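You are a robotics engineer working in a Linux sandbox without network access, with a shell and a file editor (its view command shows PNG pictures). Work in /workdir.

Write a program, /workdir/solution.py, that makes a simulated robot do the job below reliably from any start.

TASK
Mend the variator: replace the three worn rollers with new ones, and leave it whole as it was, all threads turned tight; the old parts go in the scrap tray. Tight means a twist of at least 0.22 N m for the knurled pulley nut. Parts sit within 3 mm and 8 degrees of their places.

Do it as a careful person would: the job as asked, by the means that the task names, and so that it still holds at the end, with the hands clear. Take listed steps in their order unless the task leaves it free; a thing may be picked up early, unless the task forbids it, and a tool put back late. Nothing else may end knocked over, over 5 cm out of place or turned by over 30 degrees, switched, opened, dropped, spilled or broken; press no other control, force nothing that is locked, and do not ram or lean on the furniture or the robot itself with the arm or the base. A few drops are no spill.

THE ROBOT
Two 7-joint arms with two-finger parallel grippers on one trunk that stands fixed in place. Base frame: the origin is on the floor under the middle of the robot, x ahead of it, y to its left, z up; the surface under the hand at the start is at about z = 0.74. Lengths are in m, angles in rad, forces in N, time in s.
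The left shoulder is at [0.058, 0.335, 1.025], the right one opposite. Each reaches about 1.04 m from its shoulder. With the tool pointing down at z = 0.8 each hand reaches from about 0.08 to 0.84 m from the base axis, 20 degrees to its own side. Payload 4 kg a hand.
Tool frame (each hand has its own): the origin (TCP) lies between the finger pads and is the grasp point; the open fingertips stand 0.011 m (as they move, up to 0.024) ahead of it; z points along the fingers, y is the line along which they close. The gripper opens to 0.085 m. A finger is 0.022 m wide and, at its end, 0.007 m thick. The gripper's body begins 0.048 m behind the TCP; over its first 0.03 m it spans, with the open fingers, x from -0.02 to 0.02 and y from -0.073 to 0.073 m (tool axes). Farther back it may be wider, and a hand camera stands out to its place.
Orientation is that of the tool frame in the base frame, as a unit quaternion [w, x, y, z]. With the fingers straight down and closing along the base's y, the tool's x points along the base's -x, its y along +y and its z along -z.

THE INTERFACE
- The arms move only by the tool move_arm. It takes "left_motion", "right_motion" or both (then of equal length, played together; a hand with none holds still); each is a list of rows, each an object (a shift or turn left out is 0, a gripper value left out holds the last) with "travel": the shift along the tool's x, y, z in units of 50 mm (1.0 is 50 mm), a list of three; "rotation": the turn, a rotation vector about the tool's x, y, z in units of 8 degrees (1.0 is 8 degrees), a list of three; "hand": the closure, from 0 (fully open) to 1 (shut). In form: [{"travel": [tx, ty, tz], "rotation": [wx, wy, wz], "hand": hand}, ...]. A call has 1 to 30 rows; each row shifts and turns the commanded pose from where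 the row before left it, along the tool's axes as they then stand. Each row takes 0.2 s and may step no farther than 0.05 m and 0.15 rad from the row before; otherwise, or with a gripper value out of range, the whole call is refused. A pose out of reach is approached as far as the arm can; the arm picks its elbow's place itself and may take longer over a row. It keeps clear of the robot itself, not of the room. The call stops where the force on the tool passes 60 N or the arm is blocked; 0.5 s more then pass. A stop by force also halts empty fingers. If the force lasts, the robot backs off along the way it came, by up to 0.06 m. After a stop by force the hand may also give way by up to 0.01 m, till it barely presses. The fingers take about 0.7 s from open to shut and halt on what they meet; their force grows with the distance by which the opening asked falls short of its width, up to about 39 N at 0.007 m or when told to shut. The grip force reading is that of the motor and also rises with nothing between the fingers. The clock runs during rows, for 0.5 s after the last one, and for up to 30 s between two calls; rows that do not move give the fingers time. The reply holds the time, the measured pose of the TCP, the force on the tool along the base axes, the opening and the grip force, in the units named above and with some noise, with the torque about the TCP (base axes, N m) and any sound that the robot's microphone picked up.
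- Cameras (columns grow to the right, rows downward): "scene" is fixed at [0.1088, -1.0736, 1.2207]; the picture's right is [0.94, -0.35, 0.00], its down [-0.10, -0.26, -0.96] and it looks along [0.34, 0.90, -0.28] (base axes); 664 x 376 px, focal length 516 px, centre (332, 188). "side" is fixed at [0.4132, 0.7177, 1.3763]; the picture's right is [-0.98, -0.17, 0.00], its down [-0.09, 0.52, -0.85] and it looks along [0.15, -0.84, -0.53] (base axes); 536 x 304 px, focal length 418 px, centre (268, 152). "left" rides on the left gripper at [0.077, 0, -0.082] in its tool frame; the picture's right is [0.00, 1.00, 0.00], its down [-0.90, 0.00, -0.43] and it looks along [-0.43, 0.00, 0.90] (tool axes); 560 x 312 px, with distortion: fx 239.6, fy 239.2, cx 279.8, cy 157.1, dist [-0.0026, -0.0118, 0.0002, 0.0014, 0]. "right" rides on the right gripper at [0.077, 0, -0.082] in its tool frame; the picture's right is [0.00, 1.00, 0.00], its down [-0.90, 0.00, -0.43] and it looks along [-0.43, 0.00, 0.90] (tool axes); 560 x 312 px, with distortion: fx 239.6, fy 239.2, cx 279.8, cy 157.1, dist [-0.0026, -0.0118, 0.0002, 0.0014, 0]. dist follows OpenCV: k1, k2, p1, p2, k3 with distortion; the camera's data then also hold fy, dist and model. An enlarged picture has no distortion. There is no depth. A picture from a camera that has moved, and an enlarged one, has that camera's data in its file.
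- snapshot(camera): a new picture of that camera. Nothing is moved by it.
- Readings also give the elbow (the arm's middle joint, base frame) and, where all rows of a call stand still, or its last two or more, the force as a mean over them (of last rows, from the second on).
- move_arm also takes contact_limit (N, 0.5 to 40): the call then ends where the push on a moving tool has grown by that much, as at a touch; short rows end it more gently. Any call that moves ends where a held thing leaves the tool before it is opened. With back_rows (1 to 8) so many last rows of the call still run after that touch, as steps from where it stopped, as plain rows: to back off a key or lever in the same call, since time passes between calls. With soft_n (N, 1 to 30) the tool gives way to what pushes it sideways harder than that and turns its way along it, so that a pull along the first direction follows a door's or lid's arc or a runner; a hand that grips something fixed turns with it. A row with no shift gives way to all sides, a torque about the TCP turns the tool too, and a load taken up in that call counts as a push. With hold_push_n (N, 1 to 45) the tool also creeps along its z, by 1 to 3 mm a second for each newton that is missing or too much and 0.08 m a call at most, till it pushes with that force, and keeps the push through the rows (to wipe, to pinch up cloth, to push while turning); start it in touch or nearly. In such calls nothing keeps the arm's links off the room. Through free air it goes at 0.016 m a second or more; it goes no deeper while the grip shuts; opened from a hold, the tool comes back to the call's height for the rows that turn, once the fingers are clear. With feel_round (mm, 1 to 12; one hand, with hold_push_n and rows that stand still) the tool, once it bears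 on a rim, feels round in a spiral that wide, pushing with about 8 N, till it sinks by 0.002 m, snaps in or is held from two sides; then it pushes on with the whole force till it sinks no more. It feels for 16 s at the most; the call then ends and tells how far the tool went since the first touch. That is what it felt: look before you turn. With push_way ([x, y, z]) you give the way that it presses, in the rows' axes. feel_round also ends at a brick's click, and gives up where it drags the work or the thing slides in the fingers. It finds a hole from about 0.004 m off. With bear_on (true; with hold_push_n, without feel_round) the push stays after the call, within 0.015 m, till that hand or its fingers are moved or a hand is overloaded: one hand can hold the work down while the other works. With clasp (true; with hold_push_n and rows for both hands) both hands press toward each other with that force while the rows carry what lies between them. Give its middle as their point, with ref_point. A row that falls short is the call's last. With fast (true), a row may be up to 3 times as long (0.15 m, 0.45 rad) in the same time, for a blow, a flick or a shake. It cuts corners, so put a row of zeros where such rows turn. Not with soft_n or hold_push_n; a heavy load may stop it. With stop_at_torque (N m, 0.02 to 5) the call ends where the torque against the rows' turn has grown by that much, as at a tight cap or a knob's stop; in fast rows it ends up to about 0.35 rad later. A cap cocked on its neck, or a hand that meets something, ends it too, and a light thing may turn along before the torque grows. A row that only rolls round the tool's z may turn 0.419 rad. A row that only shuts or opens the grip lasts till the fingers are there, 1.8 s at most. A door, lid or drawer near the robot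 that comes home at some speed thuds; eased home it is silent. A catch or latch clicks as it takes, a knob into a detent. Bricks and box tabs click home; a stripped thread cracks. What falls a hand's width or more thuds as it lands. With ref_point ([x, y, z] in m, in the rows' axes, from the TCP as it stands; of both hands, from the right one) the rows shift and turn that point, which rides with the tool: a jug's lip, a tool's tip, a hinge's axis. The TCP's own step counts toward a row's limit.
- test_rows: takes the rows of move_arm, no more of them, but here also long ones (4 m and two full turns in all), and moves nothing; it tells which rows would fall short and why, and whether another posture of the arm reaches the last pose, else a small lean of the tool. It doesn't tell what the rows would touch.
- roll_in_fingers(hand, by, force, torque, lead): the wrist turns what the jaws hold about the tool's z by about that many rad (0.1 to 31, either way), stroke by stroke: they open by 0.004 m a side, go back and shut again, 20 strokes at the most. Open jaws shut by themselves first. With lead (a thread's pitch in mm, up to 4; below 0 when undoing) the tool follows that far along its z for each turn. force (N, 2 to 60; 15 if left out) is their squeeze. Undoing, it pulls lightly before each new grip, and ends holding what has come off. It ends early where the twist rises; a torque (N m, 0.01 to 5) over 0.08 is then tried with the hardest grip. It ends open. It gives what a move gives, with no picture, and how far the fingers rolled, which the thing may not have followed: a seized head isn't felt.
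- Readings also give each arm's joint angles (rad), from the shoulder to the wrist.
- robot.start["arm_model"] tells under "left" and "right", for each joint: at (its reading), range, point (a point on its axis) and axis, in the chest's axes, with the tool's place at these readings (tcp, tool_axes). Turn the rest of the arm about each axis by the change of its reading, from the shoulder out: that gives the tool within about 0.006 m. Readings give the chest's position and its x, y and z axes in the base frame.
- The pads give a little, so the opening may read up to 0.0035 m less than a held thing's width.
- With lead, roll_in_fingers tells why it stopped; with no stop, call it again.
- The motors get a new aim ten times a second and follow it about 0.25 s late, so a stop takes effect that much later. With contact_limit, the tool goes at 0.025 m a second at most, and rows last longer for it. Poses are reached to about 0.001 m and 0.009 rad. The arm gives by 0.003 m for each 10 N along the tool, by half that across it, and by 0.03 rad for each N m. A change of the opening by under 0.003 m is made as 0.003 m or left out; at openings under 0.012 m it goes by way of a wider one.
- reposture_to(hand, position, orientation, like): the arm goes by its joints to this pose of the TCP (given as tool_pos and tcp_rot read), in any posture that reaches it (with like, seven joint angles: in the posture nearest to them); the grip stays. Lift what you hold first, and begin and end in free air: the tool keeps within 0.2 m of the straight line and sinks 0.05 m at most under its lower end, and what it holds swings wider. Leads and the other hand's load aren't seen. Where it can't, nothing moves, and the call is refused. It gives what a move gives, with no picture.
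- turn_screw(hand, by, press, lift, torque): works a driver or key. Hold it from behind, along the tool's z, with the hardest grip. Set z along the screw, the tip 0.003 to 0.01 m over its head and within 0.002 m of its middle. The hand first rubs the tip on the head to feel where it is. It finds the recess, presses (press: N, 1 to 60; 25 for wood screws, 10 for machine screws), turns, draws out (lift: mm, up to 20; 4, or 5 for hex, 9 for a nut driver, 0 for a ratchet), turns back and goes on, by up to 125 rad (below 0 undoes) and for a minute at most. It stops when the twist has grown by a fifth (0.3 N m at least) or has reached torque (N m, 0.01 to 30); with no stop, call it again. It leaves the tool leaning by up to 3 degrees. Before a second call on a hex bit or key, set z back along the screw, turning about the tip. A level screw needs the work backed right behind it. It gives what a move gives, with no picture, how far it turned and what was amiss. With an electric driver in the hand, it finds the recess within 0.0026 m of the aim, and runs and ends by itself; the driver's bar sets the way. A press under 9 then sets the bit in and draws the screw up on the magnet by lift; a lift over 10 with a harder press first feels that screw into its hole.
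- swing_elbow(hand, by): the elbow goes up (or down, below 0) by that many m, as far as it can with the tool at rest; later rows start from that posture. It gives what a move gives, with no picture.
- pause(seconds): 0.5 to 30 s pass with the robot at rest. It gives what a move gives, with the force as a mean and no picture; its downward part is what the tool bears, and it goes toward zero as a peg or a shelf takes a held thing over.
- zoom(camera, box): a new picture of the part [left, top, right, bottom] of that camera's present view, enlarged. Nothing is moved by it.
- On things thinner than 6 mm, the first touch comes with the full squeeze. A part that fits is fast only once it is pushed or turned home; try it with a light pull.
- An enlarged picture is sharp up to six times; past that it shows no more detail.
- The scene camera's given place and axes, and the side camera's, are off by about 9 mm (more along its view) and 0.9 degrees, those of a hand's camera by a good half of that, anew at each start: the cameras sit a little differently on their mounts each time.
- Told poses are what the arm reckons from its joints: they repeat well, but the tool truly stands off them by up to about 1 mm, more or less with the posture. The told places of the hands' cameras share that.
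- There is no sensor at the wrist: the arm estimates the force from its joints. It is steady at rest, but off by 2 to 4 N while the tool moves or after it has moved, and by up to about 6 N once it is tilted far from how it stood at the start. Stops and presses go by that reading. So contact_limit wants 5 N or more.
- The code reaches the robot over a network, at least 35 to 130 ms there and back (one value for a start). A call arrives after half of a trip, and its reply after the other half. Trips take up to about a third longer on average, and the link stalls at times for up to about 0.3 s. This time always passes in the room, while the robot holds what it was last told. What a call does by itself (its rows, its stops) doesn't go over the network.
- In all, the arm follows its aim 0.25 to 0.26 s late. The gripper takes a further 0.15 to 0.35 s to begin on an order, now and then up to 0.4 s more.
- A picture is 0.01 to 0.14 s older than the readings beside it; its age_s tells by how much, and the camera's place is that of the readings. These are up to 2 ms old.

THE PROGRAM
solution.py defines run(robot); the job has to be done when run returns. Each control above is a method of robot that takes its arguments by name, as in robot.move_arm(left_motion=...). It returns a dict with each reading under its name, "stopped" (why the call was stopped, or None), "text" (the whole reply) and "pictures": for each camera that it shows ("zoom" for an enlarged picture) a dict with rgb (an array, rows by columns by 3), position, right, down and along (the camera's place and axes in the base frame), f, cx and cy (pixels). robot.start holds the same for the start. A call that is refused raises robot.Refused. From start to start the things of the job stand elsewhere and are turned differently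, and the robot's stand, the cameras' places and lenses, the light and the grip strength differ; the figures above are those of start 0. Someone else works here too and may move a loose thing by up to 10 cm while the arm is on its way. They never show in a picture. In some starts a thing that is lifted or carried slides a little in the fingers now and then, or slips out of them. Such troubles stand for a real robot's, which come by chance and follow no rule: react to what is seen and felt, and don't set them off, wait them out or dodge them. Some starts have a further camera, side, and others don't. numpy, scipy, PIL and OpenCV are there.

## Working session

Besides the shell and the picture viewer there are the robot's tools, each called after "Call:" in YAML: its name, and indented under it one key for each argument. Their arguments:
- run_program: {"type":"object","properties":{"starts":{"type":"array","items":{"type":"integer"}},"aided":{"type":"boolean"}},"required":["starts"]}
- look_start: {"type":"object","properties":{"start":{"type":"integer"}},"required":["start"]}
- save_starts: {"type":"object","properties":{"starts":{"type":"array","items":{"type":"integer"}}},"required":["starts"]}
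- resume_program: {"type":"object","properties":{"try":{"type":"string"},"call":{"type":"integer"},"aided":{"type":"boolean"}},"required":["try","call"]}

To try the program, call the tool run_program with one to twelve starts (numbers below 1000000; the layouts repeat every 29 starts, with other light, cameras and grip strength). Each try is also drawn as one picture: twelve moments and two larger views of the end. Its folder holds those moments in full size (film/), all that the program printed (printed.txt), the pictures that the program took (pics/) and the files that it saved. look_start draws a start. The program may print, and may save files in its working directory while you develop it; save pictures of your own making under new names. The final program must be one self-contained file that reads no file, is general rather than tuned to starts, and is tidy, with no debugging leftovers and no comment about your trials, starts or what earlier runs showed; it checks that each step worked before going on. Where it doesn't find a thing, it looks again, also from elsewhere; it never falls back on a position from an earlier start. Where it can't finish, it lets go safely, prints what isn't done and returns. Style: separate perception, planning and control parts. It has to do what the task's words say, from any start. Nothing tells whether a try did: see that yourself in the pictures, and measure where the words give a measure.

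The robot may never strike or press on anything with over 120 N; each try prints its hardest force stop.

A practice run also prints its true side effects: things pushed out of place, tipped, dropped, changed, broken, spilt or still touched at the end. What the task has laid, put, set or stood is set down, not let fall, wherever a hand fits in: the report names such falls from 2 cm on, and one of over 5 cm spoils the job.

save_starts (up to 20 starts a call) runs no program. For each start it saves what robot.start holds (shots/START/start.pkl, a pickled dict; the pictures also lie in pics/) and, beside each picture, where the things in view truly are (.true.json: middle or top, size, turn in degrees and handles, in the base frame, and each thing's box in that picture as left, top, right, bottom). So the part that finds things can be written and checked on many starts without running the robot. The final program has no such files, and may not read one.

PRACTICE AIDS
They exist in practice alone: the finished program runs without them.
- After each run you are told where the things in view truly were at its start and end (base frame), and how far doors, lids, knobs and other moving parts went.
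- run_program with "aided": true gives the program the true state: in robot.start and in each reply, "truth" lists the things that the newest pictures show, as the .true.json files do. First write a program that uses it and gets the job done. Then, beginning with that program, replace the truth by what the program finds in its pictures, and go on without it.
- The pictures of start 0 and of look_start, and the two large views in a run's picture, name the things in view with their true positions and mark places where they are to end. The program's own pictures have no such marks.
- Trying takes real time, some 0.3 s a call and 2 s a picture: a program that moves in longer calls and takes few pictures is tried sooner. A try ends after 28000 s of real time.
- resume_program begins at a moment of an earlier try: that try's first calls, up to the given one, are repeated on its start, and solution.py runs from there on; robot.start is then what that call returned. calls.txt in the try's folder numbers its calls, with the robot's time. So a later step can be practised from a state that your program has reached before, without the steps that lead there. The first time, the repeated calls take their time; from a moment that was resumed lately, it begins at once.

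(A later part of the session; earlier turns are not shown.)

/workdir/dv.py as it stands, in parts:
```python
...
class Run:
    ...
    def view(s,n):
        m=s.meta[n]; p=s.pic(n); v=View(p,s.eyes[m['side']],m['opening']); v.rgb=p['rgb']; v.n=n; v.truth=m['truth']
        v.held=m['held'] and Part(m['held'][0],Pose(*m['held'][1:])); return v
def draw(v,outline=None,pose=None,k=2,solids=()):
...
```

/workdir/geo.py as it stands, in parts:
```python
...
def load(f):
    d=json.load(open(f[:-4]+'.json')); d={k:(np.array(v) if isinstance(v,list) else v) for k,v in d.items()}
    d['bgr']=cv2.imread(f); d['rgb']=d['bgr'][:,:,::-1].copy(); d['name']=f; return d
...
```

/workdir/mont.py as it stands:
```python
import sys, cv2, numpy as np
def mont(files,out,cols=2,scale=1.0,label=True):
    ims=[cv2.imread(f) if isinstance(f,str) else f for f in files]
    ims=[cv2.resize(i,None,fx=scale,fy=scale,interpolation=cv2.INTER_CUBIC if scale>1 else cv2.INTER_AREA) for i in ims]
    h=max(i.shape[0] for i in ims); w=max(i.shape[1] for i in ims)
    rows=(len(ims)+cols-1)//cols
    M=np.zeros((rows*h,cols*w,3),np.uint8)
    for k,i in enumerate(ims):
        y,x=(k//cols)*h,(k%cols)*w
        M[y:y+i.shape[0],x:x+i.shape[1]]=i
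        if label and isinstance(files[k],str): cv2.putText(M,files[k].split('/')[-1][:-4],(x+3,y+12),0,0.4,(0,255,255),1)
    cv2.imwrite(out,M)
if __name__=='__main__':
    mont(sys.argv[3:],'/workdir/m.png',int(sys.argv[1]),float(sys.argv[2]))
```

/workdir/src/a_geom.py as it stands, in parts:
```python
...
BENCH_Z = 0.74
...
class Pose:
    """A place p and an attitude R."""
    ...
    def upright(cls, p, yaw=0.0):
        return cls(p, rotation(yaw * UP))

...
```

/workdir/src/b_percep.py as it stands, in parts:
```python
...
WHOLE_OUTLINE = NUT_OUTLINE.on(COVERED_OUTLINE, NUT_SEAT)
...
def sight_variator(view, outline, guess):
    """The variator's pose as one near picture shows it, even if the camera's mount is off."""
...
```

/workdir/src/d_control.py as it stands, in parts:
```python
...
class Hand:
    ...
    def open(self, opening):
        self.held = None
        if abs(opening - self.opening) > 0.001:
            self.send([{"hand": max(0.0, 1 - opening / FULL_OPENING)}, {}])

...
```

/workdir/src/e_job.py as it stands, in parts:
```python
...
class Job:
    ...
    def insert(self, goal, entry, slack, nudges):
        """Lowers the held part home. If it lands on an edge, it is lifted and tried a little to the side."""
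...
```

```bash
cd /workdir && cat src/d_control.py src/e_job.py
```

```text
# ======================================================================================
# Control: moving, gripping and looking with one hand
# ======================================================================================

BRISK, LADEN, CAREFUL, CREEP = 0.04, 0.025, 0.008, 0.0015       # lengths of a row
TOUCH = 7.0


class Hand:
    """One arm with its gripper and its camera. held is the part in the fingers, placed in the tool frame."""

    def __init__(self, robot, side, scene):
        self.robot, self.side, self.readings = robot, side, robot.start
        model = robot.start["arm_model"][side]
        self.roll_sense = np.sign(np.dot(model["axis"][6], model["tool_axes"][2]))
        self.eye = Eye(robot.start["pictures"][side], self.tool)
        self.reach = Reach(model, Pose(robot.start["chest position"], np.array(robot.start["chest axes"]).T))
        self.plan = Planner(scene, self.reach, self.eye)
        self.held = None
        self.held_width = 0.0

    @property
    def tool(self):
        w, x, y, z = self.readings[self.side + "_tcp_rot"]
        return Pose(self.readings[self.side + "_tool_pos"], Rotation.from_quat([x, y, z, w]).as_matrix())

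    @property
    def opening(self):
        return self.readings[self.side + "_grip_width"]

    @property
    def twist(self):
        return np.pi - self.roll_sense * self.readings[self.side + "_joint angles"][6]

    def send(self, rows, **options):
        """One call to the arm. Gives the reason if it was stopped."""
        self.readings = self.robot.move_arm(**{self.side + "_motion": rows}, **options)
        stopped = self.readings["stopped"]
        if self.held and stopped:
            self.readings = self.robot.pause(seconds=0.5)
        if self.held and self.opening < self.held_width - 0.006:
            kind, self.held = self.held.kind, None
            raise Trouble(f"the {kind} slipped out of the fingers")
        return stopped

    def play(self, poses, **options):
        """Runs through the poses. Tells whether a touch that was asked for ended the move."""
        for first in range(0, len(poses), 30):
            chunk = [self.tool] + poses[first:first + 30]
            steps = [before.inverse() @ pose for before, pose in zip(chunk, chunk[1:])]
            stopped = self.send([{"travel": (step.p / 0.05).tolist(),
                                  "rotation": (rotation_vector(step.R) / np.radians(8)).tolist()} for step in steps],
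                                **options)
            if stopped and "contact_limit" in options:
                return True
            miss = self.tool.inverse() @ chunk[-1]
            if stopped or np.linalg.norm(miss.p) > 0.008 or np.linalg.norm(rotation_vector(miss.R)) > 0.02:
                raise Trouble(f"the {self.side} arm did not get there ({stopped or 'out of reach'})")
        return False

    def travel(self, goal):
        """Goes to the goal over everything that is in the way."""
        self.play(self.plan.route(self.tool, self.twist, goal, self.opening, self.held, LADEN if self.held else BRISK))

    def slide(self, goal, step=CAREFUL):
        self.play(line(self.tool, goal, step) + [goal])

    def back_off(self, distance=HOVER):
        self.slide(self.tool.shifted(-distance * self.tool.R[:, 2]))

    def arrive(self, goal, within=0.0003):
        """Comes down on the goal exactly. The joints stick, so each correction takes a new run-up."""
        behind = goal.shifted(-0.006 * goal.R[:, 2])
        for _ in range(4):
            self.play(line(self.tool, behind, CAREFUL) + [behind] + line(behind, goal, 0.003))
            if np.linalg.norm(goal.local(self.tool.p)[:2]) < within:
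                break

    def touch(self, goal, step=CREEP):
        """Creeps toward the goal till it is there or bears on something. A first stop is tried once more."""
        way = unit(goal.p - self.tool.p)
        for _ in range(4):
            before = self.tool
            rest = before.shifted(way * ((goal.p - before.p) @ way))
            if not self.play(line(before, rest, step), contact_limit=TOUCH):
                return False
            if np.linalg.norm(self.tool.p - before.p) < 0.001:
                break
        return True

    def open(self, opening):
        self.held = None
        if abs(opening - self.opening) > 0.001:
            self.send([{"hand": max(0.0, 1 - opening / FULL_OPENING)}, {}])

    def grip(self, part, width):
        """Shuts the fingers on the part, which must have that width."""
        self.send([{"hand": 1.0}, {}, {}])
        if abs(self.opening - width) > 0.004:
            self.open(width + 0.006)
            raise Trouble(f"the fingers missed the {part.kind}")
        self.hold(part)

    def hold(self, part):
        self.held, self.held_width = Part(part.kind, self.tool.inverse() @ part.pose), self.opening

    def spin(self, angle, torque):
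        """Turns the nut on its thread with the fingers. Gives the reason if it ended early."""
        self.readings = self.robot.roll_in_fingers(hand=self.side, by=angle, force=25, torque=torque,
                                                   lead=float(np.sign(angle) * THREAD_PITCH * 1000))
        return self.readings["stopped"] or ""

    def look(self, point=None, radius=None, at_load=False):
        """A view of everything, or an enlarged one of the ball round a point."""
        box = [0, 0, *self.eye.size.tolist()] if point is None else self.eye.box_round(self.tool, point, radius)
        view = View(self.robot.zoom(camera=self.side, box=box)["pictures"]["zoom"], self.eye, self.opening)
        if self.held and not at_load:
            view.hand |= view.cover(placed(self.held.solids, view.tool), 0.004)
        return view

# ======================================================================================
# The job
# ======================================================================================

TIGHTENING_TORQUE = 0.4
LOOK_DISTANCE, SURVEY_DISTANCE = 0.19, 0.34


class Job:
    """The steps of the repair. One hand, the nearer, does the work; the other fetches what is out of its reach."""

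    def __init__(self, robot):
        self.robot = robot
        self.scene = Scene()
        self.hands = [Hand(robot, side, self.scene) for side in ("left", "right")]
        self.hand = self.helper = None
        self.channels = None
        self.nut_seat_z = None
        self.plate_yaw = 0.0

    # ---- Finding things

    def find_variator(self):
        scene = self.scene
        for shift in ([0, 0, 0], [0.1, 0, 0], [0, 0.12, 0], [-0.15, 0, 0.03]):
            sightings = []
            for hand, sign in zip(self.hands, (1, -1)):
                if any(shift):
                    hand.slide(hand.reach.raised(hand.tool.shifted(np.multiply(shift, [1, sign, 1])), 0), BRISK)
                view = hand.look()
                sightings.append((*spot_variator(view), view))
            scene.variator, score, view = max(sightings, key=lambda sighting: sighting[1])
            if score > 0.3:
                scene.note_leaflet(view)
                self.hand, self.helper = sorted(self.hands, key=lambda h: apart(h.reach.shoulder, scene.variator.p))
                self.rest(self.helper)
                scene.variator = self.calibrate(self.hand)
                return
        raise Trouble("the variator is not in sight")

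    def rest(self, hand):
        """Takes a hand up and out of the way, to its own side."""
        side = np.sign(hand.reach.shoulder[1])
        point = hand.reach.shoulder + [0.4, side * 0.14, 0]
        hand.travel(Pose(point, attitude(hand.reach.facing(point, np.clip(hand.twist, 1.2, 2 * np.pi - 1.2)))))

    def calibrate(self, hand):
        """Looks at the variator from several sides to learn how the camera sits. Gives the variator's pose."""
        scene, views, sightings = self.scene, [], []
        guess, twists = scene.variator, np.linspace(1.1, 2 * np.pi - 1.1, 3)[::1 if hand.twist < np.pi else -1]
        for distance, stands, tilts in ((0.3, twists[:2], (0.35, 0.5, 0.7)), (LOOK_DISTANCE, twists[::-1], TILTS)):
            for pose in hand.plan.viewpoints(guess(BOSS_TOP * UP), distance, stands, hand.opening, None, tilts, 0.06):
                hand.travel(pose)
                views.append(hand.look(guess(0.05 * UP), 0.105))
                sightings.append(sight_variator(views[-1], scene.outline(), guess))
                guess = Pose.upright([*sightings[-1].p[:2], BENCH_Z], sightings[-1].yaw)
        if len(views) < 3:
            raise Trouble("the variator cannot be seen from enough sides")
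        pose, share = calibrate(views, scene.outline(), sightings)
        if share < 0.4:
            raise Trouble("the variator does not look as it should")
        hand.eye.calibrated = True
        return pose

    def inspect(self, hand, point, distance=LOOK_DISTANCE):
        """Brings the camera over the point and notes what it shows."""
        pose = hand.plan.viewpoint(point, distance, hand.twist, hand.opening, hand.held)
        if pose is None:
            raise Trouble("a place cannot be looked at")
        hand.travel(pose)
        view = hand.look()
        self.scene.note(view)
        return view

    def search(self, near, found, thorough=0.0):
        """Looks over the bench outward from a point, at least as far as thorough, till found(view) says so."""
        scene, hand = self.scene, self.hand
        scene.seen[:] = False
        x, y = np.meshgrid(np.arange(0.3, 0.86, 0.08), np.arange(-0.48, 0.5, 0.08))
        points = np.stack([x.ravel(), y.ravel(), np.full(x.size, scene.bench_z)], 1)
        done = False
        for point in sorted(points, key=lambda p: apart(p, near)):
            if done and apart(point, near) > thorough:
                break
            if scene.unseen(point) and hand.plan.viewpoint(point, SURVEY_DISTANCE, np.pi, hand.opening, hand.held):
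                done = found(self.inspect(hand, point, SURVEY_DISTANCE)) or done
        return done

    def survey(self):
        scene = self.scene
        scene.bench_z, scene.leaflet = scene.variator.p[2], None
        if not self.search(scene.variator.p, lambda _: scene.tray and len(self.spare_rollers()) >= 3, 0.24):
            raise Trouble("the tray and three new rollers are not all in sight")

    def spare_rollers(self):
        return self.scene.loose("new roller")

    def two_views(self, hand, point, radius):
        """Enlarged views of a point from two sides."""
        views = []
        for _ in range(2):
            twist = hand.twist + len(views) * np.copysign(1.7, np.pi - hand.twist)
            pose = hand.plan.viewpoint(point, LOOK_DISTANCE, twist, hand.opening, hand.held)
            if pose is None:
                raise Trouble("a place cannot be looked at")
            hand.travel(pose)
            views.append(hand.look(point, radius))
        return views

    def measure(self, hand, part):
        """Finds exactly how a loose part lies."""
        self.inspect(hand, part.pose.p)
        if part in self.scene.parts:
            pose = locate(part, self.two_views(hand, part.pose.p, SIZE[part.kind] + 0.02), self.scene.bench_z)
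            if pose is not None:
                part.pose = pose
                return
            self.scene.parts.remove(part)
        raise Trouble(f"the {part.kind} is not where it was")

    def sight_in(self, point, radius):
        """The variator's pose as the camera shows it from here: the arm's errors differ from place to place."""
        scene = self.scene
        view = self.hand.look(point, radius)
        pose = fit_outline([view], scene.outline(), scene.variator, [0.001, 0.001, 0, 0, 0, 0.002])
        if agreement([view], scene.outline(), pose) < 0.4:
            raise Trouble("the variator does not look as it should")
        return pose

    # ---- Taking and putting

    def take(self, hand, part, choose):
        """Picks a loose part up with the grasp that choose(part) gives, after a last look from over it."""
        grasp = choose(part)
        hand.open(grasp.opening)
        hand.travel(grasp.hover)
        pose = locate_again(part, hand.look(part.pose.p, SIZE[part.kind] + 0.012))
        if pose is None:
            raise Trouble(f"the {part.kind} has been moved")
        shift = Pose.upright(pose.p, turn_between(part, pose)) @ Pose(-part.pose.p)
        part.pose, tool = shift @ part.pose, shift @ grasp.tool
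        hand.arrive(tool.shifted(-0.026 * tool.R[:, 2]), 0.0006)
        if hand.touch(tool, 0.003) and np.linalg.norm(hand.tool.p - tool.p) > 0.002:
            raise Trouble(f"the fingers met something over the {part.kind}")
        hand.grip(part, grasp.width)
        self.scene.parts.remove(part)
        hand.slide(hand.tool.shifted(0.03 * UP))

    def check_hold(self, hand):
        """Looks at how the part sits in the fingers. Gives how far it has slid."""
        held = hand.held
        view = hand.look(hand.tool(held.pose.p), SIZE[held.kind] + 0.008, at_load=True)
        pose = locate_held(held, view)
        if pose is None:
            raise Trouble(f"the {held.kind} sits askew in the fingers")
        slid, held.pose = np.linalg.norm(pose.p - held.pose.p), pose
        return slid

    def put_down(self, hand, choose):
        """Sets the held part down at the tool pose that choose() gives, after a look at that place."""
        pose = choose()
        for _ in range(3):
            self.inspect(hand, pose(hand.held.pose.p), 0.24)
            self.check_hold(hand)
            pose, before = choose(), pose
            if apart(pose.p, before.p) < 0.05:
                break
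        hand.travel(pose.shifted(0.03 * UP))
        hand.slide(pose.shifted(0.012 * UP))
        hand.touch(pose.shifted(-0.004 * UP))
        part = Part(hand.held.kind, hand.tool @ hand.held.pose)
        self.scene.parts.append(part)
        hand.open(hand.opening + 0.009)
        hand.back_off()

    def put_aside(self, hand):
        self.put_down(hand, lambda: hand.plan.free_spot(hand.held, hand.tool, hand.opening + 0.009, self.hand.reach))

    def insert(self, goal, entry, slack, nudges):
        """Lowers the held part home. If it lands on an edge, it is lifted and tried a little to the side."""
        hand = self.hand
        for nudge in nudges:
            aim = goal.nudged(np.array(nudge, float), goal.R)
            hand.arrive(aim.shifted(entry * UP))
            hand.touch(hand.tool.shifted((goal.p[2] - 0.002 - hand.tool.p[2]) * UP))
            if hand.tool.p[2] - goal.p[2] < slack:
                return
        hand.back_off()
        raise Trouble(f"the {hand.held.kind} does not go in")

    # ---- Nut and plate

    def over_axis(self, kind):
        """The grasp on the seated nut or plate."""
        seat = self.scene.seat(kind)
        return flat_grasp(Part(kind, seat), self.hand.reach.facing(seat.p))

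    def hover_over_nut(self):
        """Brings the open hand over the nut on its stud. Gives the nut."""
        hand, scene = self.hand, self.scene
        grasp = self.over_axis("nut")
        hand.open(grasp.opening)
        hand.travel(grasp.hover)
        pose = nut_on_stud(hand.look(scene.seat("nut").p, 0.035), scene.seat("nut"))
        if pose is None:
            raise Trouble("the nut is not on its stud")
        return Part("nut", pose)

    def spin_nut(self, nut, angle, torque):
        hand = self.hand
        hand.arrive(flat_grasp(nut, hand.tool.yaw + np.pi).tool)
        return hand.spin(angle, torque)

    def remove_nut(self):
        hand, scene = self.hand, self.scene
        hand.travel(self.over_axis("nut").hover)
        scene.variator = self.sight_in(scene.seat("plate").p, 0.075)
        self.nut_seat_z = self.hover_over_nut().pose.p[2]
        for _ in range(8):
            if "come off" in self.spin_nut(self.hover_over_nut(), -18, 1.0):
                break
            hand.back_off(0.02)
        else:
            raise Trouble("the nut does not come off")
        scene.fitted.remove("nut")
        seat = scene.seat("nut")
        hand.hold(Part("nut", nut_on_stud(hand.look(seat(0.015 * UP), 0.035), seat) or seat.shifted(0.013 * UP)))
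        hand.back_off(0.025)
        self.put_aside(hand)

    def remove_plate(self):
        hand, scene = self.hand, self.scene
        grasp = self.over_axis("plate")
        hand.open(grasp.opening)
        hand.travel(grasp.hover)
        hand.arrive(grasp.tool.shifted(0.016 * UP))
        hand.touch(grasp.tool, 0.003)
        hand.grip(Part("plate", scene.seat("plate")), grasp.width)
        scene.fitted.remove("plate")
        if hand.touch(hand.tool.shifted(0.045 * UP), 0.004):
            raise Trouble("the plate sticks")
        self.put_aside(hand)

    def fetch_flat(self, kind, yaw):
        hand = self.hand
        part = self.scene.loose(kind)[0]
        hand.open(WIDTH[kind] + 0.013)
        self.measure(hand, part)
        self.take(hand, part, lambda p: flat_grasp(p, yaw(p)))

    def refit_plate(self):
        hand, scene = self.hand, self.scene
        seat, grasp = scene.seat("plate"), self.over_axis("plate")
        self.fetch_flat("plate", lambda plate: hand.reach.facing(seat.p) + wrapped(plate.pose.yaw - seat.yaw))
        hand.travel(grasp.hover)
        self.check_hold(hand)
        self.insert(seat @ hand.held.pose.inverse(), 0.034, 0.002, PLATE_NUDGES)
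        hand.open(grasp.opening)
        hand.back_off()
        scene.fitted.append("plate")
        self.sight_in(seat.p, 0.075)

    def refit_nut(self):
        hand, scene = self.hand, self.scene
        grasp = self.over_axis("nut")
        self.fetch_flat("nut", lambda nut: hand.reach.facing(nut.pose.p))
        hand.travel(grasp.hover)
        self.check_hold(hand)
        start = Pose.upright(scene.seat("nut")(THREAD_LENGTH * UP), (hand.tool @ hand.held.pose).yaw)
        self.insert(start @ hand.held.pose.inverse(), 0.009, 0.0025, NUT_NUDGES)
        hand.open(grasp.opening)
        hand.back_off(0.02)
        scene.fitted.append("nut")

    def tighten_nut(self):
        hand, tight = self.hand, False
        for _ in range(9):
            nut = self.hover_over_nut()
            if tight and nut.pose.p[2] < self.nut_seat_z + 0.0008:
                return
            tight = "torque" in self.spin_nut(nut, 18, TIGHTENING_TORQUE)
            hand.back_off(0.02)
        raise Trouble("the nut does not run down tight")

    # ---- Rollers

    def look_in_channels(self):
        scene = self.scene
        self.channels = slot_contents(self.two_views(self.hand, scene.variator(SLOT_Z * UP), 0.07), scene.variator)

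    def over_channel(self, index):
        """Brings the hand over a channel. Gives the roller's place there, as seen from here, and the grasp."""
        hand, scene = self.hand, self.scene
        hand.travel(hand.plan.slot_grasp(scene.slot(index)).hover)
        slot = self.sight_in(scene.slot(index).p, 0.045) @ scene.variator.inverse() @ scene.slot(index)
        return slot, hand.plan.slot_grasp(slot)

    def scrap_roller(self, index):
        hand, scene = self.hand, self.scene
        hand.open(hand.plan.slot_grasp(scene.slot(index)).opening)
        slot, grasp = self.over_channel(index)
        hand.arrive(grasp.tool.shifted(-0.024 * grasp.tool.R[:, 2]))
        hand.touch(grasp.tool, 0.002)
        hand.grip(Part("worn roller", slot), grasp.width)
        hand.slide(hand.tool.shifted(HOVER * UP))
        self.channels[index] = None
        self.put_down(hand, lambda: hand.plan.tray_spot(hand.held, hand.tool, hand.opening + 0.009))

    def make_ready(self, roller):
        """Moves a roller that cannot be taken by its ends to a free spot, with whichever hand reaches it."""
        def any_grasp(hand):
            grasps = [hand.plan.ends_grasp(roller), hand.plan.side_grasp(roller)]
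            return min(filter(None, grasps), key=lambda grasp: grasp.tool.tilt, default=None)

        able = [(any_grasp(hand), hand) for hand in (self.hand, self.helper)]
        able = [(grasp.tool.tilt + 0.5 * (hand is self.helper), hand) for grasp, hand in able if grasp]
        if not able:
            raise Trouble("a roller cannot be gripped")
        hand = min(able, key=lambda choice: choice[0])[1]
        if hand is self.helper:
            self.rest(self.hand)
            hand.open(0.035)
            if not hand.eye.calibrated:
                self.calibrate(hand)
            self.measure(hand, roller)
        self.take(hand, roller, lambda _: any_grasp(hand))
        self.put_aside(hand)
        if hand is self.helper:
            self.rest(hand)

    def fit_roller(self, index):
        hand, scene = self.hand, self.scene
        grasp = hand.plan.slot_grasp(scene.slot(index))
        offset = grasp.tool.local(scene.slot(index).p)[0]
        roller = min(self.spare_rollers(), key=lambda part: apart(part.pose.p, hand.reach.shoulder))
        hand.open(0.03)
        self.measure(hand, roller)
        if hand.plan.ends_grasp(roller, offset) is None:
            self.make_ready(roller)
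            return
        self.take(hand, roller, lambda part: hand.plan.ends_grasp(part, offset))
        slot, grasp = self.over_channel(index)
        self.check_hold(hand)
        self.insert(Pose(slot.p - grasp.tool.R @ hand.held.pose.p, grasp.tool.R), 0.013, 0.004, ROLLER_NUDGES)
        hand.open(grasp.opening)
        hand.back_off()
        self.channels[index] = "new roller"

    def run(self):
        self.find_variator()
        self.hand.open(0.045)
        self.survey()
        self.remove_nut()
        self.remove_plate()
        self.look_in_channels()
        while "worn roller" in self.channels:
            self.scrap_roller(self.channels.index("worn roller"))
        while None in self.channels:
            self.fit_roller(self.channels.index(None))
        self.look_in_channels()
        self.refit_plate()
        self.refit_nut()
        self.tighten_nut()
        self.rest(self.hand)


PLATE_NUDGES = [[x, y, 0, 0, 0, turn] for x, y, turn in
                [(0, 0, 0), (0, 0, 0.015), (0, 0, -0.015), (0.001, 0, 0), (-0.001, 0, 0), (0, 0, 0.035), (0, 0, -0.035),
                 (0.002, 0, 0), (-0.002, 0, 0)]]
NUT_NUDGES = [[0] * 6] + [[*radius * heading(angle), 0, 0, 0] for radius, count in ((0.0013, 6), (0.0026, 10))
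                          for angle in np.arange(count) * 2 * np.pi / count]
ROLLER_NUDGES = [[0, y, 0, 0, 0, 0] for y in (0, 0.0008, -0.0008, 0.0016, -0.0016)]


def run(robot):
    Job(robot).run()
```

```bash
cd /workdir && cat src/z_dev.py x1.py dv.py; ls runs
```

```text
# ---- development tracing ----
import pickle as _pickle, time as _time, traceback as _tb, functools as _ft
np.set_printoptions(precision=4, suppress=True, linewidth=200)
STOP_AFTER = None
_S = {"t": 0.0, "depth": 0, "truth": {}, "n": 0, "job": None, "views": [], "brief": []}
_LOG = open("log.txt", "w")
EXPERIMENT = None


def _fmt(x):
    if isinstance(x, Pose):
        return f"P({x.p[0]:.4f},{x.p[1]:.4f},{x.p[2]:.4f}|y{np.degrees(x.yaw):.1f} zaxis{np.round(x.R[:, 2], 3)})"
    if isinstance(x, Part):
        return f"{x.kind}:{_fmt(x.pose)}"
    if isinstance(x, Hand):
        return x.side
    if isinstance(x, Grasp):
        return f"G({_fmt(x.tool)} o{x.opening:.3f} w{x.width:.3f})"
    if isinstance(x, View):
        return f"V{getattr(x, 'number', '?')}"
    if isinstance(x, (float, np.floating)):
        return f"{x:.4f}"
    if isinstance(x, (list, tuple)):
        return "[" + ", ".join(_fmt(v) for v in x[:6]) + "]"
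    if callable(x) or isinstance(x, (Job, Planner, Outline, Scene)):
        return "."
    return str(x)


def _log(*a):
    _LOG.write((f"{_S['t']:6.1f} #{_S['n']:<4d}" + " " * _S["depth"] + " ".join(map(str, a))).replace(" zaxis[0. 0. 1.]", "").replace(" zaxis[ 0.  0. -1.]", "").replace(" -> None", "") + "\n")
    _LOG.flush()
    if a[0] in ("!! TROUBLE", "CRASH", "END"):
        _S["brief"].append(f"{_S['t']:.0f}s " + " ".join(map(str, a))[-200:])


def _trace(owner, name, enter=True, after=None):
    fn = owner[name] if isinstance(owner, dict) else getattr(owner, name)

    @_ft.wraps(fn)
    def wrapper(*a, **k):
        args = " ".join(s for s in map(_fmt, a) if s != ".")
        if enter:
            _log(name, args)
        _S["depth"] += 1
        t0 = _time.process_time()
        try:
            out = fn(*a, **k)
        except Trouble as e:
            if not getattr(e, "logged", False):
                _log("!! TROUBLE", name, e)
                e.logged = True
            raise
        finally:
            _S["depth"] -= 1
        if not enter:
            _log(name, args, "->", _fmt(out), after(out, *a) if after else "", f"({_time.process_time() - t0:.1f}s)")
        elif out is not None or after:
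            _log(name, "->", _fmt(out), after(out, *a) if after else "")
        if name == STOP_AFTER:
            raise SystemExit
        return out
    if isinstance(owner, dict):
        owner[name] = wrapper
    else:
        setattr(owner, name, wrapper)


_TRUE = {"new roller": "blue roller", "worn roller": "worn roller", "nut": "knurled pulley nut", "plate": "ramp plate"}


def _true(kind, p):
    c = [t for t in _S["truth"].get(_TRUE[kind], [])]
    if not c:
        return ""
    t = min(c, key=lambda t: np.linalg.norm(np.array(t["centre"]) - p))
    dz = {"nut": 0.007, "plate": 0.0085}.get(kind, 0)
    return f"TRUE err_mm {np.round((p + dz * UP - t['centre']) * 1000, 1)} yaw {t['yaw']} tilt {t['tilt']}"


class _Spy:
    def __init__(self, robot):
        self._r = robot

    def __getattr__(self, name):
        a = getattr(self._r, name)
        if name in ("start", "Refused") or not callable(a):
            return a

        def call(**k):
            r = a(**k)
            _S["n"] += 1
            _S["t"] = r.get("time", _S["t"])
            if "truth" in r:
                _S["truth"] = {}
                for t in r["truth"]:
                    if "centre" in t:
                        _S["truth"].setdefault(t["name"], []).append(t)
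            extra = [l for l in r["text"].split("\n") if name != "zoom"
                     and not l.startswith(("left_", "right_", "chest", "time", "truth")) and "joints allow" not in l and "as much as was asked" not in l]
            if extra:
                _log("  >>", name, extra)
            if name == "zoom":
                _S["last_pic"] = r["pictures"]["zoom"]
            return r
        return call


_look = Hand.look


def _look2(self, *a, **k):
    v = _look(self, *a, **k)
    v.number = _S["n"]
    _S["views"].append(dict(n=_S["n"], side=self.side, opening=self.opening, held=self.held and (self.held.kind, self.held.pose.p, self.held.pose.R),
                            error=(self.eye.error.p, self.eye.error.R), cal=self.eye.calibrated, truth=_S["truth"]))
    return v


Hand.look = _look2
_h = lambda out, h, *a: f"at {_fmt(h.tool)} tw{h.twist:.2f}/{h.reach.twist(h.tool):.2f} o{h.opening:.4f} F{h.readings[h.side + '_contact_force']}"
for _n in [n for n in vars(Job) if not n.startswith("_") and n not in ("run", "spare_rollers", "over_axis")]:
    _trace(Job, _n)
_trace(Hand, "travel", False, _h)
_trace(Hand, "arrive", False, lambda o, h, g, *a: f"err_mm {np.round(g.local(h.tool.p) * 1000, 1)}")
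for _n in ("touch", "grip", "spin"):
    _trace(Hand, _n, False, _h)
_G = globals()
_trace(_G, "spot_variator", False)
_trace(_G, "sight_variator", False, lambda o, v, ol, g: f"agree {agreement([v], ol, o):.2f}")
_trace(_G, "calibrate", False, lambda o, vs, ol, ss: f"eye {vs[0].eye.error.p * 1000} {rotation_vector(vs[0].eye.error.R)} " + _true("nut", o[0].p + NUT_SEAT * UP))
_trace(_G, "nut_on_stud", False, lambda o, v, s: f"agree {agreement([v], NUT_OUTLINE, o):.2f} " + _true("nut", o.p) if o else "")
_trace(_G, "locate", False, lambda o, p, *a: _true(p.kind, o.p) if o else "")
_trace(_G, "locate_again", False, lambda o, p, *a: _true(p.kind, o.p) if o else "")
_trace(_G, "locate_held", False, lambda o, p, v: _true(p.kind, v.tool(o.p)) if o else "")
_trace(_G, "slot_contents", False)
_trace(Scene, "note", False, lambda o, s, v: f"tray {_fmt(s.tray)} leaflet {s.leaflet and _fmt(s.leaflet.pose(-s.leaflet.half * [1, 0, 1]))} " + " ".join(f"{p.kind[0:3]}{np.round(p.pose.p[:2], 3)}" for p in s.parts))
_run, _init = run, Job.__init__


def _init2(self, robot):
    _init(self, robot)
    _S["job"] = self


Job.__init__ = _init2


def run(robot):
    try:
        (EXPERIMENT or _run)(_Spy(robot))
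        _log("END")
    except SystemExit:
        _log("STOPPED EARLY")
    except Exception:
        _log("CRASH", _tb.format_exc())
    job = _S["job"]
    s = job.scene
    cv2.imwrite("map.png", np.stack([s.bare, s.seen, s.cradles], -1).astype(np.uint8) * 255)
    _pickle.dump(dict(views=_S["views"], eyes={h.side: dict(mount=(h.eye.mount.p, h.eye.mount.R), colour=h.eye.bench_colour, f=h.eye.f, centre=h.eye.centre, size=h.eye.size) for h in job.hands},
                      variator=s.variator and (s.variator.p, s.variator.R)), open("views.pkl", "wb"))
    print("\n".join(_S["brief"][-8:]))


def EXPERIMENT(robot):
    job = Job(robot)
    job.find_variator()
    hand, scene = job.hand, job.scene
    hand.open(0.045)
    try:
        job.survey()
    except Trouble:
        pass
    for roller in list(job.spare_rollers()):
        try:
            job.measure(hand, roller)
        except Trouble:
            pass
    hand.travel(job.over_axis("nut").hover)
    job.sight_in(scene.seat("plate").p, 0.075)
    job.hover_over_nut()
    for opening in (0.085, 0.045, 0.023):
        hand.open(opening)
        hand.send([{}, {}])
        _log("fingers", opening, hand.opening, _fmt(hand.look(hand.tool([0, 0, 0.01]), 0.012 + opening * 0.3)))
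# offline access to the views of a dev run
import pickle, json, sys
from mont import mont
exec(open('/workdir/src/a_geom.py').read()+open('/workdir/src/b_percep.py').read()+open('/workdir/src/c_plan.py').read())
np.set_printoptions(precision=4,suppress=True,linewidth=170)
class Run:
    def __init__(s,d):
        s.d='/workdir/runs/'+d; s.k=pickle.load(open(s.d+'/views.pkl','rb')); s.meta={v['n']:v for v in s.k['views']}
        s.eyes={}
        import glob; s.files=dict(zip([v['n'] for v in s.k['views']],sorted(glob.glob(s.d+'/pics/*_zoom.png'),key=lambda f:int(f.split('/')[-1].split('_')[0]))))
        for side,e in s.k['eyes'].items():
            eye=Eye.__new__(Eye); eye.mount=Pose(*e['mount']); eye.bench_colour=e['colour']; eye.f=e['f']; eye.centre=e['centre']; eye.size=e['size']; eye.calibrated=True
            last=[v for v in s.k['views'] if v['side']==side][-1]; eye.error=Pose(*last['error']); s.eyes[side]=eye
        s.variator=Pose(*s.k['variator']) if s.k['variator'] else None
    def pic(s,n):
        j=json.load(open(s.files[n][:-3]+'json')); j=j.get('camera',j)
        p={k:(np.array(v) if isinstance(v,list) else v) for k,v in j.items()}; p['rgb']=cv2.imread(s.files[n])[...,::-1]; return p
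    def view(s,n):
        m=s.meta[n]; p=s.pic(n); v=View(p,s.eyes[m['side']],m['opening']); v.rgb=p['rgb']; v.n=n; v.truth=m['truth']
        v.held=m['held'] and Part(m['held'][0],Pose(*m['held'][1:])); return v
def draw(v,outline=None,pose=None,k=2,solids=()):
    im=cv2.resize(v.rgb[...,::-1].copy(),None,fx=k,fy=k,interpolation=cv2.INTER_CUBIC)
    if outline is not None:
        e=find_edges(v,outline,pose,3); px=v.project(pose(e[0])); err=((px-e[1])*e[2]).sum(1)
        tol=max(1.0,0.0004/v.pixel_size(pose.p))
        for p,g,x in zip(px,e[3],err): cv2.circle(im,tuple(((p+.5)*k-.5).round().astype(int).tolist()),1,(0,255,0) if g and abs(x)<tol else (0,0,255) if g else (255,0,255),-1)
    for so in solids: cv2.polylines(im,[cv2.convexHull(((v.project(so.corners())+.5)*k-.5).round().astype(np.int32))],True,(0,255,255),1)
    cv2.putText(im,str(v.n),(3,14),0,.5,(0,255,255),1)
    return im
003_start0
004_start0
005_start0
006_start0
007_start0
008_start0
009_start0
010_start0
011_start0
011_start11
012_start1
012_start12
012_start14
012_start17
012_start19
012_start2
012_start22
012_start23
012_start27
012_start28
012_start6
012_start9
```

```bash
cd /workdir && for s in 9 28 12; do echo == $s; head -c 3500 runs/012_start$s/log.txt | cut -c1-230; done; ls runs/012_start9 runs/012_start9/pics
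```

```text
== 9
   0.0 #0   find_variator 
   0.0 #1    spot_variator V1 -> [P(0.6154,0.0554,0.7400|y0.0), 0.4477]  (0.1s)
   0.0 #2    spot_variator V2 -> [P(0.6213,0.0563,0.7400|y0.0), 0.4074]  (0.1s)
   0.0 #2    rest right
   3.7 #3     travel right P(0.4574,-0.4747,1.0248|y92.0) at P(0.4572,-0.4745,1.0250|y92.1 zaxis[-0.     0.003 -1.   ]) tw4.89/5.09 o0.0852 F[1.7, -2.1, -0.2] (0.0s)
   3.7 #3    calibrate left
   6.1 #4     travel left P(0.5503,0.0876,1.0095|y-142.3 zaxis[ 0.306 -0.154 -0.939]) at P(0.5502,0.0876,1.0094|y-142.2 zaxis[ 0.305 -0.157 -0.939]) tw1.28/1.10 o0.0852 F[0.8, 0.3, 0.5] (0.0s)
   6.1 #5     sight_variator V5 P(0.6154,0.0554,0.7400|y0.0) -> P(0.6017,0.0551,0.7429|y-0.3 zaxis[-0.003  0.007  1.   ]) agree 0.78 (0.2s)
  10.3 #6     travel left P(0.5520,0.0865,1.0102|y-26.7 zaxis[ 0.306 -0.154 -0.939]) at P(0.5518,0.0864,1.0105|y-26.9 zaxis[ 0.308 -0.152 -0.939]) tw3.11/3.15 o0.0852 F[-1.1, 0.4, 1.2] (0.0s)
  10.3 #7     sight_variator V7 P(0.6017,0.0551,0.7400|y-0.3) -> P(0.6168,0.0557,0.7475|y0.1 zaxis[-0.006 -0.008  1.   ]) agree 0.85 (0.2s)
  15.2 #8     travel left P(0.6178,0.0285,0.9162|y90.3) at P(0.6176,0.0290,0.9158|y90.4 zaxis[ 0.003  0.    -1.   ]) tw5.01/5.22 o0.0852 F[-1.4, 0.2, 0.6] (0.0s)
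  15.2 #9     sight_variator V9 P(0.6168,0.0557,0.7400|y0.1) -> P(0.6123,0.0722,0.7464|y-0.5 zaxis[-0.003  0.019  1.   ]) agree 0.29 (0.2s)
  19.4 #10    travel left P(0.5921,0.0672,0.9162|y-26.7) at P(0.5924,0.0671,0.9162|y-26.6 zaxis[ 0.002 -0.    -1.   ]) tw3.12/3.14 o0.0852 F[-0.5, 1.4, 0.7] (0.0s)
  19.4 #11    sight_variator V11 P(0.6123,0.0722,0.7400|y-0.5) -> P(0.6187,0.0456,0.7386|y0.3 zaxis[ 0.022 -0.015  1.   ]) agree 0.31 (0.2s)
  23.7 #12    travel left P(0.6383,0.0725,0.9162|y-143.6) at P(0.6380,0.0726,0.9157|y-143.7 zaxis[-0.008  0.004 -1.   ]) tw1.21/1.06 o0.0852 F[-1.5, 1.2, 1.3] (0.0s)
  23.7 #13    sight_variator V13 P(0.6187,0.0456,0.7400|y0.3) -> P(0.5976,0.0590,0.7439|y-0.5 zaxis[-0.04   0.031  0.999]) agree 0.28 (0.2s)
  23.7 #13    calibrate [V5, V7, V9, V11, V13] [P(0.6017,0.0551,0.7429|y-0.3 zaxis[-0.003  0.007  1.   ]), P(0.6168,0.0557,0.7475|y0.1 zaxis[-0.006 -0.008  1.   ]), P(0.6123,0.0722,0.7464|y-0.5 zaxis[-0.003  0.019  1.   ]), P(0.61
  23.7 #13    !! TROUBLE calibrate the variator does not look as it should
  23.7 #13  CRASH Traceback (most recent call last):
  File "solution.py", line 1759, in run
    (EXPERIMENT or _run)(_Spy(robot))
    ~~~~~~~~~~~~~~~~~~~~^^^^^^^^^^^^^
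  File "solution.py", line 1775, in EXPERIMENT
    job.find_variator()
    ~~~~~~~~~~~~~~~~~^^
  File "solution.py", line 1656, in wrapper
    out = fn(*a, **k)
  File "solution.py", line 1267, in find_variator
    scene.variator = self.calibrate(self.hand)
                     ~~~~~~~~~~~~~~^^^^^^^^^^^
  File "solution.py", line 1656, in wrapper
    out = fn(*a, **k)
  File "solution.py", line 1291, in calibrate
    raise Trouble("the variator does not look as it should")
<run_path>.Trouble: the variator does not look as it should

== 28
   0.0 #0   find_variator 
   0.0 #1    spot_variator V1 -> [P(0.7174,0.1041,0.7400|y0.0), 0.3683]  (0.1s)
   0.0 #2    spot_variator V2 -> [P(0.7400,0.1190,0.7400|y6.0), 0.3624]  (0.1s)
   0.0 #2    rest right
   3.5 #3     travel right P(0.4597,-0.4754,1.0248|y92.0) at P(0.4600,-0.4760,1.0246|y91.9 zaxis[-0.001  0.004 -1.   ]) tw5.02/5.09 o0.0852 F[1.3, 2.0, 0.0] (0.0s)
   3.5 #3    calibrate left
   6.1 #4     travel left P(0.6491,0.1274,1.0095|y-134.9 zaxis[ 0.324 -0.114 -0.939]) at P(0.6489,0.1269,1.0097|y-135.1 zaxis[ 0.324 -0.112 -0.939]) tw1.32/1.10 o0.0852 F[1.1, 0.2, -1.1] (0.0s)
   6.1 #5     sight_variator V5 P(0.7174,0.1041,0.7400|y0.0) -> P(0.6913,0.1100,0.7444|y0.3 zaxis[-0.001 -0.003  1.   ]) agree 0.41 (0.1s)
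  10.3 #6     travel left P(0.6506,0.1271,1.0100|y-19.3 zaxis[ 0.324 -0.114 -0.939]) at P(0.6505,0.1278,1.0108|y-19.1 zaxis[ 0.324 -0.117 -0.939]) tw3.12/3.14 o0.0852 F[0.9, -0.8, -0.3] (0.0s)
  10.3 #7     sight_variator V7 P(0.6913,0.1100,0.7400|y0.3) -> P(0.7196,0.1006,0.7551|y0.8 zaxis[ 0.011 -0.011  1.   ]) agree 0.24 (0.2s)
  14.9 #8     travel left P(0.7100,0.0782,0.9169|y97.2 zaxis[ 0.131 -0.047 -0.99 ]) at P(0.7100,0.0782,0.9161|y97.3 zaxis[ 0.129 -0.047 -0.991]) tw5.04/5.22 o0.0852 F[-0.2, -0.1, 0.3] (0.0s)
  14.9 #9     sight_variator V9 P(0.7196,0.1006,0.7400|y0.8) -> P(0.7107,0.1336,0.7460|y-4.0 zaxis[-0.011  0.005  1.   ]) agree 0.32 (0.2s)
  19.2 #10    travel left P(0.6936,0.1094,0.9161|y-19.5) at P(0.6937,0.1091,0.9162|y-19.7 zaxis[ 0.     0.002 -1.   ]) tw3.10/3.14 o0.0852 F[0.3, -0.1, -0.2] (0.0s)
  19.2 #11    sight_variator V11 P(0.7107,0.1336,0.7400|y-4.0) -> P(0.7210,0.0873,0.7432|y-1.1 zaxis[-0.017  0.014  1.   ]) agree 0.34 (0.2s)
  23.6 #12    travel left P(0.7257,0.1245,0.9168|y-136.3 zaxis[ 0.131 -0.047 -0.99 ]) at P(0.7264,0.1255,0.9165|y-136.1 zaxis[ 0.131 -0.048 -0.99 ]) tw1.15/1.06 o0.0852 F[-0.6, 0.5, 0.9] (0.0s)
  23.6 #13    sight_variator V13 P(0.7210,0.0873,0.7400|y-1.1) -> P(0.6954,0.1129,0.7416|y0.8 zaxis[-0.045  0.024  0.999]) agree 0.27 (0.1s)
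  23.6 #13    calibrate [V5, V7, V9, V11, V13] [P(0.6913,0.1100,0.7444|y0.3 zaxis[-0.001 -0.003  1.   ]), P(0.7196,0.1006,0.7551|y0.8 zaxis[ 0.011 -0.011  1.   ]), P(0.7107,0.1336,0.7460|y-4.0 zaxis[-0.011  0.005  1.   ]), P(0.721
  23.6 #13    !! TROUBLE calibrate the variator does not look as it should
  23.6 #13  CRASH Traceback (most recent call last):
  File "solution.py", line 1759, in run
    (EXPERIMENT or _run)(_Spy(robot))
    ~~~~~~~~~~~~~~~~~~~~^^^^^^^^^^^^^
  File "solution.py", line 1775, in EXPERIMENT
    job.find_variator()
    ~~~~~~~~~~~~~~~~~^^
  File "solution.py", line 1656, in wrapper
    out = fn(*a, **k)
  File "solution.py", line 1267, in find_variator
    scene.variator = self.calibrate(self.hand)
                     ~~~~~~~~~~~~~~^^^^^^^^^^^
  File "solution.py", line 1656, in wrapper
    out = fn(*a, **k)
  File "solution.py", line 1291, in calibrate
    raise Trouble("the variator does not look as it should")
<run_path>.Trouble: the variator does not look as it should

== 12
   0.0 #0   find_variator 
   0.0 #1    spot_variator V1 -> [P(0.6172,0.0096,0.7400|y0.0), 0.4476]  (0.1s)
   0.0 #2    spot_variator V2 -> [P(0.6279,0.0176,0.7400|y0.0), 0.4344]  (0.1s)
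   0.0 #2    rest right
   3.6 #3     travel right P(0.4571,-0.4744,1.0248|y92.0) at P(0.4564,-0.4753,1.0241|y91.8 zaxis[-0.003 -0.    -1.   ]) tw4.81/5.08 o0.0852 F[0.3, -0.3, -0.8] (0.0s)
   3.6 #3    calibrate left
   6.0 #4     travel left P(0.5558,0.0451,1.0103|y-145.9 zaxis[ 0.296 -0.173 -0.939]) at P(0.5559,0.0449,1.0106|y-146.1 zaxis[ 0.297 -0.174 -0.939]) tw1.22/1.10 o0.0852 F[-1.1, -1.3, -1.3] (0.0s)
   6.0 #5     sight_variator V5 P(0.6172,0.0096,0.7400|y0.0) -> P(0.6043,0.0145,0.7402|y0.1 zaxis[-0.002 -0.009  1.   ]) agree 0.84 (0.1s)
  10.1 #6     travel left P(0.5559,0.0464,1.0101|y-30.3 zaxis[ 0.296 -0.173 -0.939]) at P(0.5556,0.0474,1.0103|y-30.4 zaxis[ 0.294 -0.172 -0.94 ]) tw3.02/3.14 o0.0852 F[-2.5, 0.6, -1.4] (0.0s)
  10.1 #7     sight_variator V7 P(0.6043,0.0145,0.7400|y0.1) -> P(0.6069,0.0068,0.7419|y-0.2 zaxis[ 0.008 -0.004  1.   ]) agree 0.88 (0.2s)
  14.9 #8     travel left P(0.6041,-0.0213,0.9165|y85.9) at P(0.6047,-0.0213,0.9160|y86.1 zaxis[-0.003  0.    -1.   ]) tw5.00/5.22 o0.0852 F[-2.4, 0.0, -0.1] (0.0s)
  14.9 #9     sight_variator V9 P(0.6069,0.0068,0.7400|y-0.2) -> P(0.6141,0.0149,0.7457|y-0.1 zaxis[0.002 0.019 1.   ]) agree 0.46 (0.2s)
  19.1 #10    travel left P(0.5832,0.0221,0.9165|y-31.0) at P(0.5833,0.0213,0.9158|y-31.2 zaxis[ 0.004 -0.001 -1.   ]) tw3.04/3.14 o0.0852 F[-2.2, 0.3, -2.4] (0.0s)
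  19.1 #11    sight_variator V11 P(0.6141,0.0149,0.7400|y-0.1) -> P(0.6082,0.0070,0.7410|y-1.8 zaxis[ 0.01  -0.042  0.999]) agree 0.46 (0.2s)
  23.3 #12    travel left P(0.6313,0.0211,0.9165|y-148.0) at P(0.6318,0.0217,0.9157|y-147.8 zaxis[ 0.004  0.001 -1.   ]) tw1.15/1.07 o0.0852 F[-1.9, -1.2, -0.1] (0.0s)
  23.3 #13    sight_variator V13 P(0.6082,0.0070,0.7400|y-1.8) -> P(0.6048,0.0133,0.7423|y-0.2 zaxis[-0.004 -0.007  1.   ]) agree 0.83 (0.2s)
  23.3 #13    calibrate [V5, V7, V9, V11, V13] [P(0.6043,0.0145,0.7402|y0.1 zaxis[-0.002 -0.009  1.   ]), P(0.6069,0.0068,0.7419|y-0.2 zaxis[ 0.008 -0.004  1.   ]), P(0.6141,0.0149,0.7457|y-0.1 zaxis[0.002 0.019 1.   ]), P(0.6082,
  23.3 #13   calibrate -> P(0.6091,0.0109,0.7389|y-0.1) 
  25.2 #14  survey 
  25.2 #14   search [0.6091 0.0109 0.7389] 0.2400
  25.2 #14    inspect left [0.54   0.     0.7389] 0.3400
  26.7 #15     travel left P(0.5307,-0.0047,0.9863|y-157.7) at P(0.5302,-0.0050,0.9878|y-157.7 zaxis[ 0.    -0.002 -1.   ]) tw1.13/1.01 o0.0453 F[-1.7, 0.8, -1.5] (0.0s)
  26.7 #16     note V16 tray P(0.6260,-0.1795,0.7389|y97.2) leaflet [0.7571 0.0147 0.7389] new[ 0.457 -0.127] wor[0.665 0.653] wor[0.688 0.686] (0.1s)
  26.7 #16    inspect -> V16 
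  26.7 #16    inspect left [0.62   0.08   0.7389] 0.3400
  28.9 #17     travel left P(0.4931,0.1279,0.9461|y-143.1 zaxis[ 0.482 -0.22  -0.848]) at P(0.4927,0.1285,0.9456|y-143.0 zaxis[ 0.48  -0.221 -0.849]) tw1.42/1.08 o0.0453 F[-1.9, -0.7, 1.1] (0.0s)
  28.9 #18     note V18 tray P(0.6260,-0.1795,0.7389|y97.2) leaflet [0.7571 0.0147 0.7389] new[ 0.457 -0.127] wor[0.665 0.653] wor[0.688 0.686] (0.0s)
  28.9 #18    inspect -> V18 
  28.9 #18    inspect left [0.7    0.     0.738
runs/012_start9:
calls.txt
film
film.png
log.txt
map.png
pics
printed.txt
solution.py
views.pkl

runs/012_start9/pics:
000_left.json
000_left.png
000_right.json
000_right.png
000_scene.json
000_scene.png
000_side.json
000_side.png
001_zoom.json
001_zoom.png
002_zoom.json
002_zoom.png
006_zoom.json
006_zoom.png
008_zoom.json
008_zoom.png
011_zoom.json
011_zoom.png
013_zoom.json
013_zoom.png
016_zoom.json
016_zoom.png
```

```bash
cd /workdir && cat mont.py; cat runs/012_start9/calls.txt | head -30; python3 - <<'E'
import json
j=json.load(open('/workdir/shots/9/pics/000_left.true.json')) if __import__('os').path.exists('/workdir/shots/9/pics/000_left.true.json') else None
print(json.dumps(j)[:3000])
E
ls shots/9 shots/9/pics
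```

```text
import sys, cv2, numpy as np
def mont(files,out,cols=2,scale=1.0,label=True):
    ims=[cv2.imread(f) if isinstance(f,str) else f for f in files]
    ims=[cv2.resize(i,None,fx=scale,fy=scale,interpolation=cv2.INTER_CUBIC if scale>1 else cv2.INTER_AREA) for i in ims]
    h=max(i.shape[0] for i in ims); w=max(i.shape[1] for i in ims)
    rows=(len(ims)+cols-1)//cols
    M=np.zeros((rows*h,cols*w,3),np.uint8)
    for k,i in enumerate(ims):
        y,x=(k//cols)*h,(k%cols)*w
        M[y:y+i.shape[0],x:x+i.shape[1]]=i
        if label and isinstance(files[k],str): cv2.putText(M,files[k].split('/')[-1][:-4],(x+3,y+12),0,0.4,(0,255,255),1)
    cv2.imwrite(out,M)
if __name__=='__main__':
    mont(sys.argv[3:],'/workdir/m.png',int(sys.argv[1]),float(sys.argv[2]))
1 0.1 s zoom
2 0.3 s zoom
3 3.7 s move_arm
4 6.1 s move_arm
5 6.2 s zoom
6 10.3 s move_arm
7 10.4 s zoom
8 15.2 s move_arm
9 15.3 s zoom
10 19.4 s move_arm
11 19.5 s zoom
12 23.7 s move_arm
13 23.8 s zoom
{"time_s": 0.0, "things": [{"name": "blue roller", "centre": [0.714, 0.112, 0.751], "size": [0.023, 0.018, 0.023], "yaw": -43.0, "tilt": 0, "foot_top_z": [0.74, 0.763], "box": [243, 225, 258, 240]}, {"name": "blue roller", "centre": [0.421, -0.064, 0.751], "size": [0.023, 0.018, 0.023], "yaw": 30.0, "tilt": 0, "foot_top_z": [0.74, 0.763], "box": [116, 78, 138, 97]}, {"name": "blue roller", "centre": [0.684, -0.028, 0.751], "size": [0.023, 0.018, 0.023], "yaw": 15.0, "tilt": 0, "foot_top_z": [0.74, 0.763]}, {"name": "yellow roller", "centre": [0.577, 0.041, 0.801], "size": [0.023, 0.018, 0.023], "yaw": -150.0, "tilt": 0, "foot_top_z": [0.79, 0.813]}, {"name": "ramp plate", "centre": [0.611, 0.06, 0.822], "size": [0.114, 0.115, 0.017], "yaw": -90.0, "tilt": 0, "foot_top_z": [0.814, 0.831], "box": [178, 182, 247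, 240]}, {"name": "knurled pulley nut", "centre": [0.61, 0.06, 0.838], "size": [0.034, 0.034, 0.014], "yaw": -90.0, "tilt": 0, "foot_top_z": [0.831, 0.845], "box": [195, 209, 219, 232]}, {"name": "worn roller", "centre": [0.61, 0.022, 0.801], "size": [0.023, 0.018, 0.023], "yaw": -90.0, "tilt": 0, "foot_top_z": [0.79, 0.813]}, {"name": "scrap tray", "top": [0.642, -0.168, 0.744], "size": [0.124, 0.084], "yaw": -100.0}, {"name": "roller cradle", "centre": [0.54, -0.16, 0.745], "size": [0.14, 0.032, 0.01], "yaw": -90.0, "tilt": 0, "foot_top_z": [0.74, 0.75], "box": [53, 146, 136, 165]}, {"name": "roller cradle", "centre": [0.68, 0.28, 0.745], "size": [0.14, 0.032, 0.01], "yaw": -90.0, "tilt": 0, "foot_top_z": [0.74, 0.75], "box": [298, 209, 367, 224]}, {"name": "scrap tray", "centre": [0.642, -0.168, 0.754], "size": [0.13, 0.09, 0.028], "yaw": -100.0, "tilt": 0, "foot_top_z": [0.74, 0.768], "box": [60, 178, 142, 231]}]}
shots/9:
pics
start.pkl

shots/9/pics:
000_left.json
000_left.png
000_left.true.json
000_right.json
000_right.png
000_right.true.json
000_scene.json
000_scene.png
000_scene.true.json
000_side.json
000_side.png
000_side.true.json
```

```bash
cd /workdir && cat > /tmp/a.py <<'E'
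import sys; sys.path.insert(0,'/workdir')
from dv import *
ims=[]
for name in ('012_start9','012_start28','012_start12'):
    r=Run(name)
    for n in (7,11):
        v=r.view(n)
        v.eye.calibrated=False
        e=v.eye.error; v.eye.error=Pose()
        g=Pose.upright([*r.variator.p[:2],BENCH_Z],0)
        p=sight_variator(v,WHOLE_OUTLINE,g)
        ims.append(draw(v,WHOLE_OUTLINE,p,k=1.5))
        v.eye.error=e
mont(ims,'m.png',2)
E
python3 /tmp/a.py
```

```text
(no output)
```

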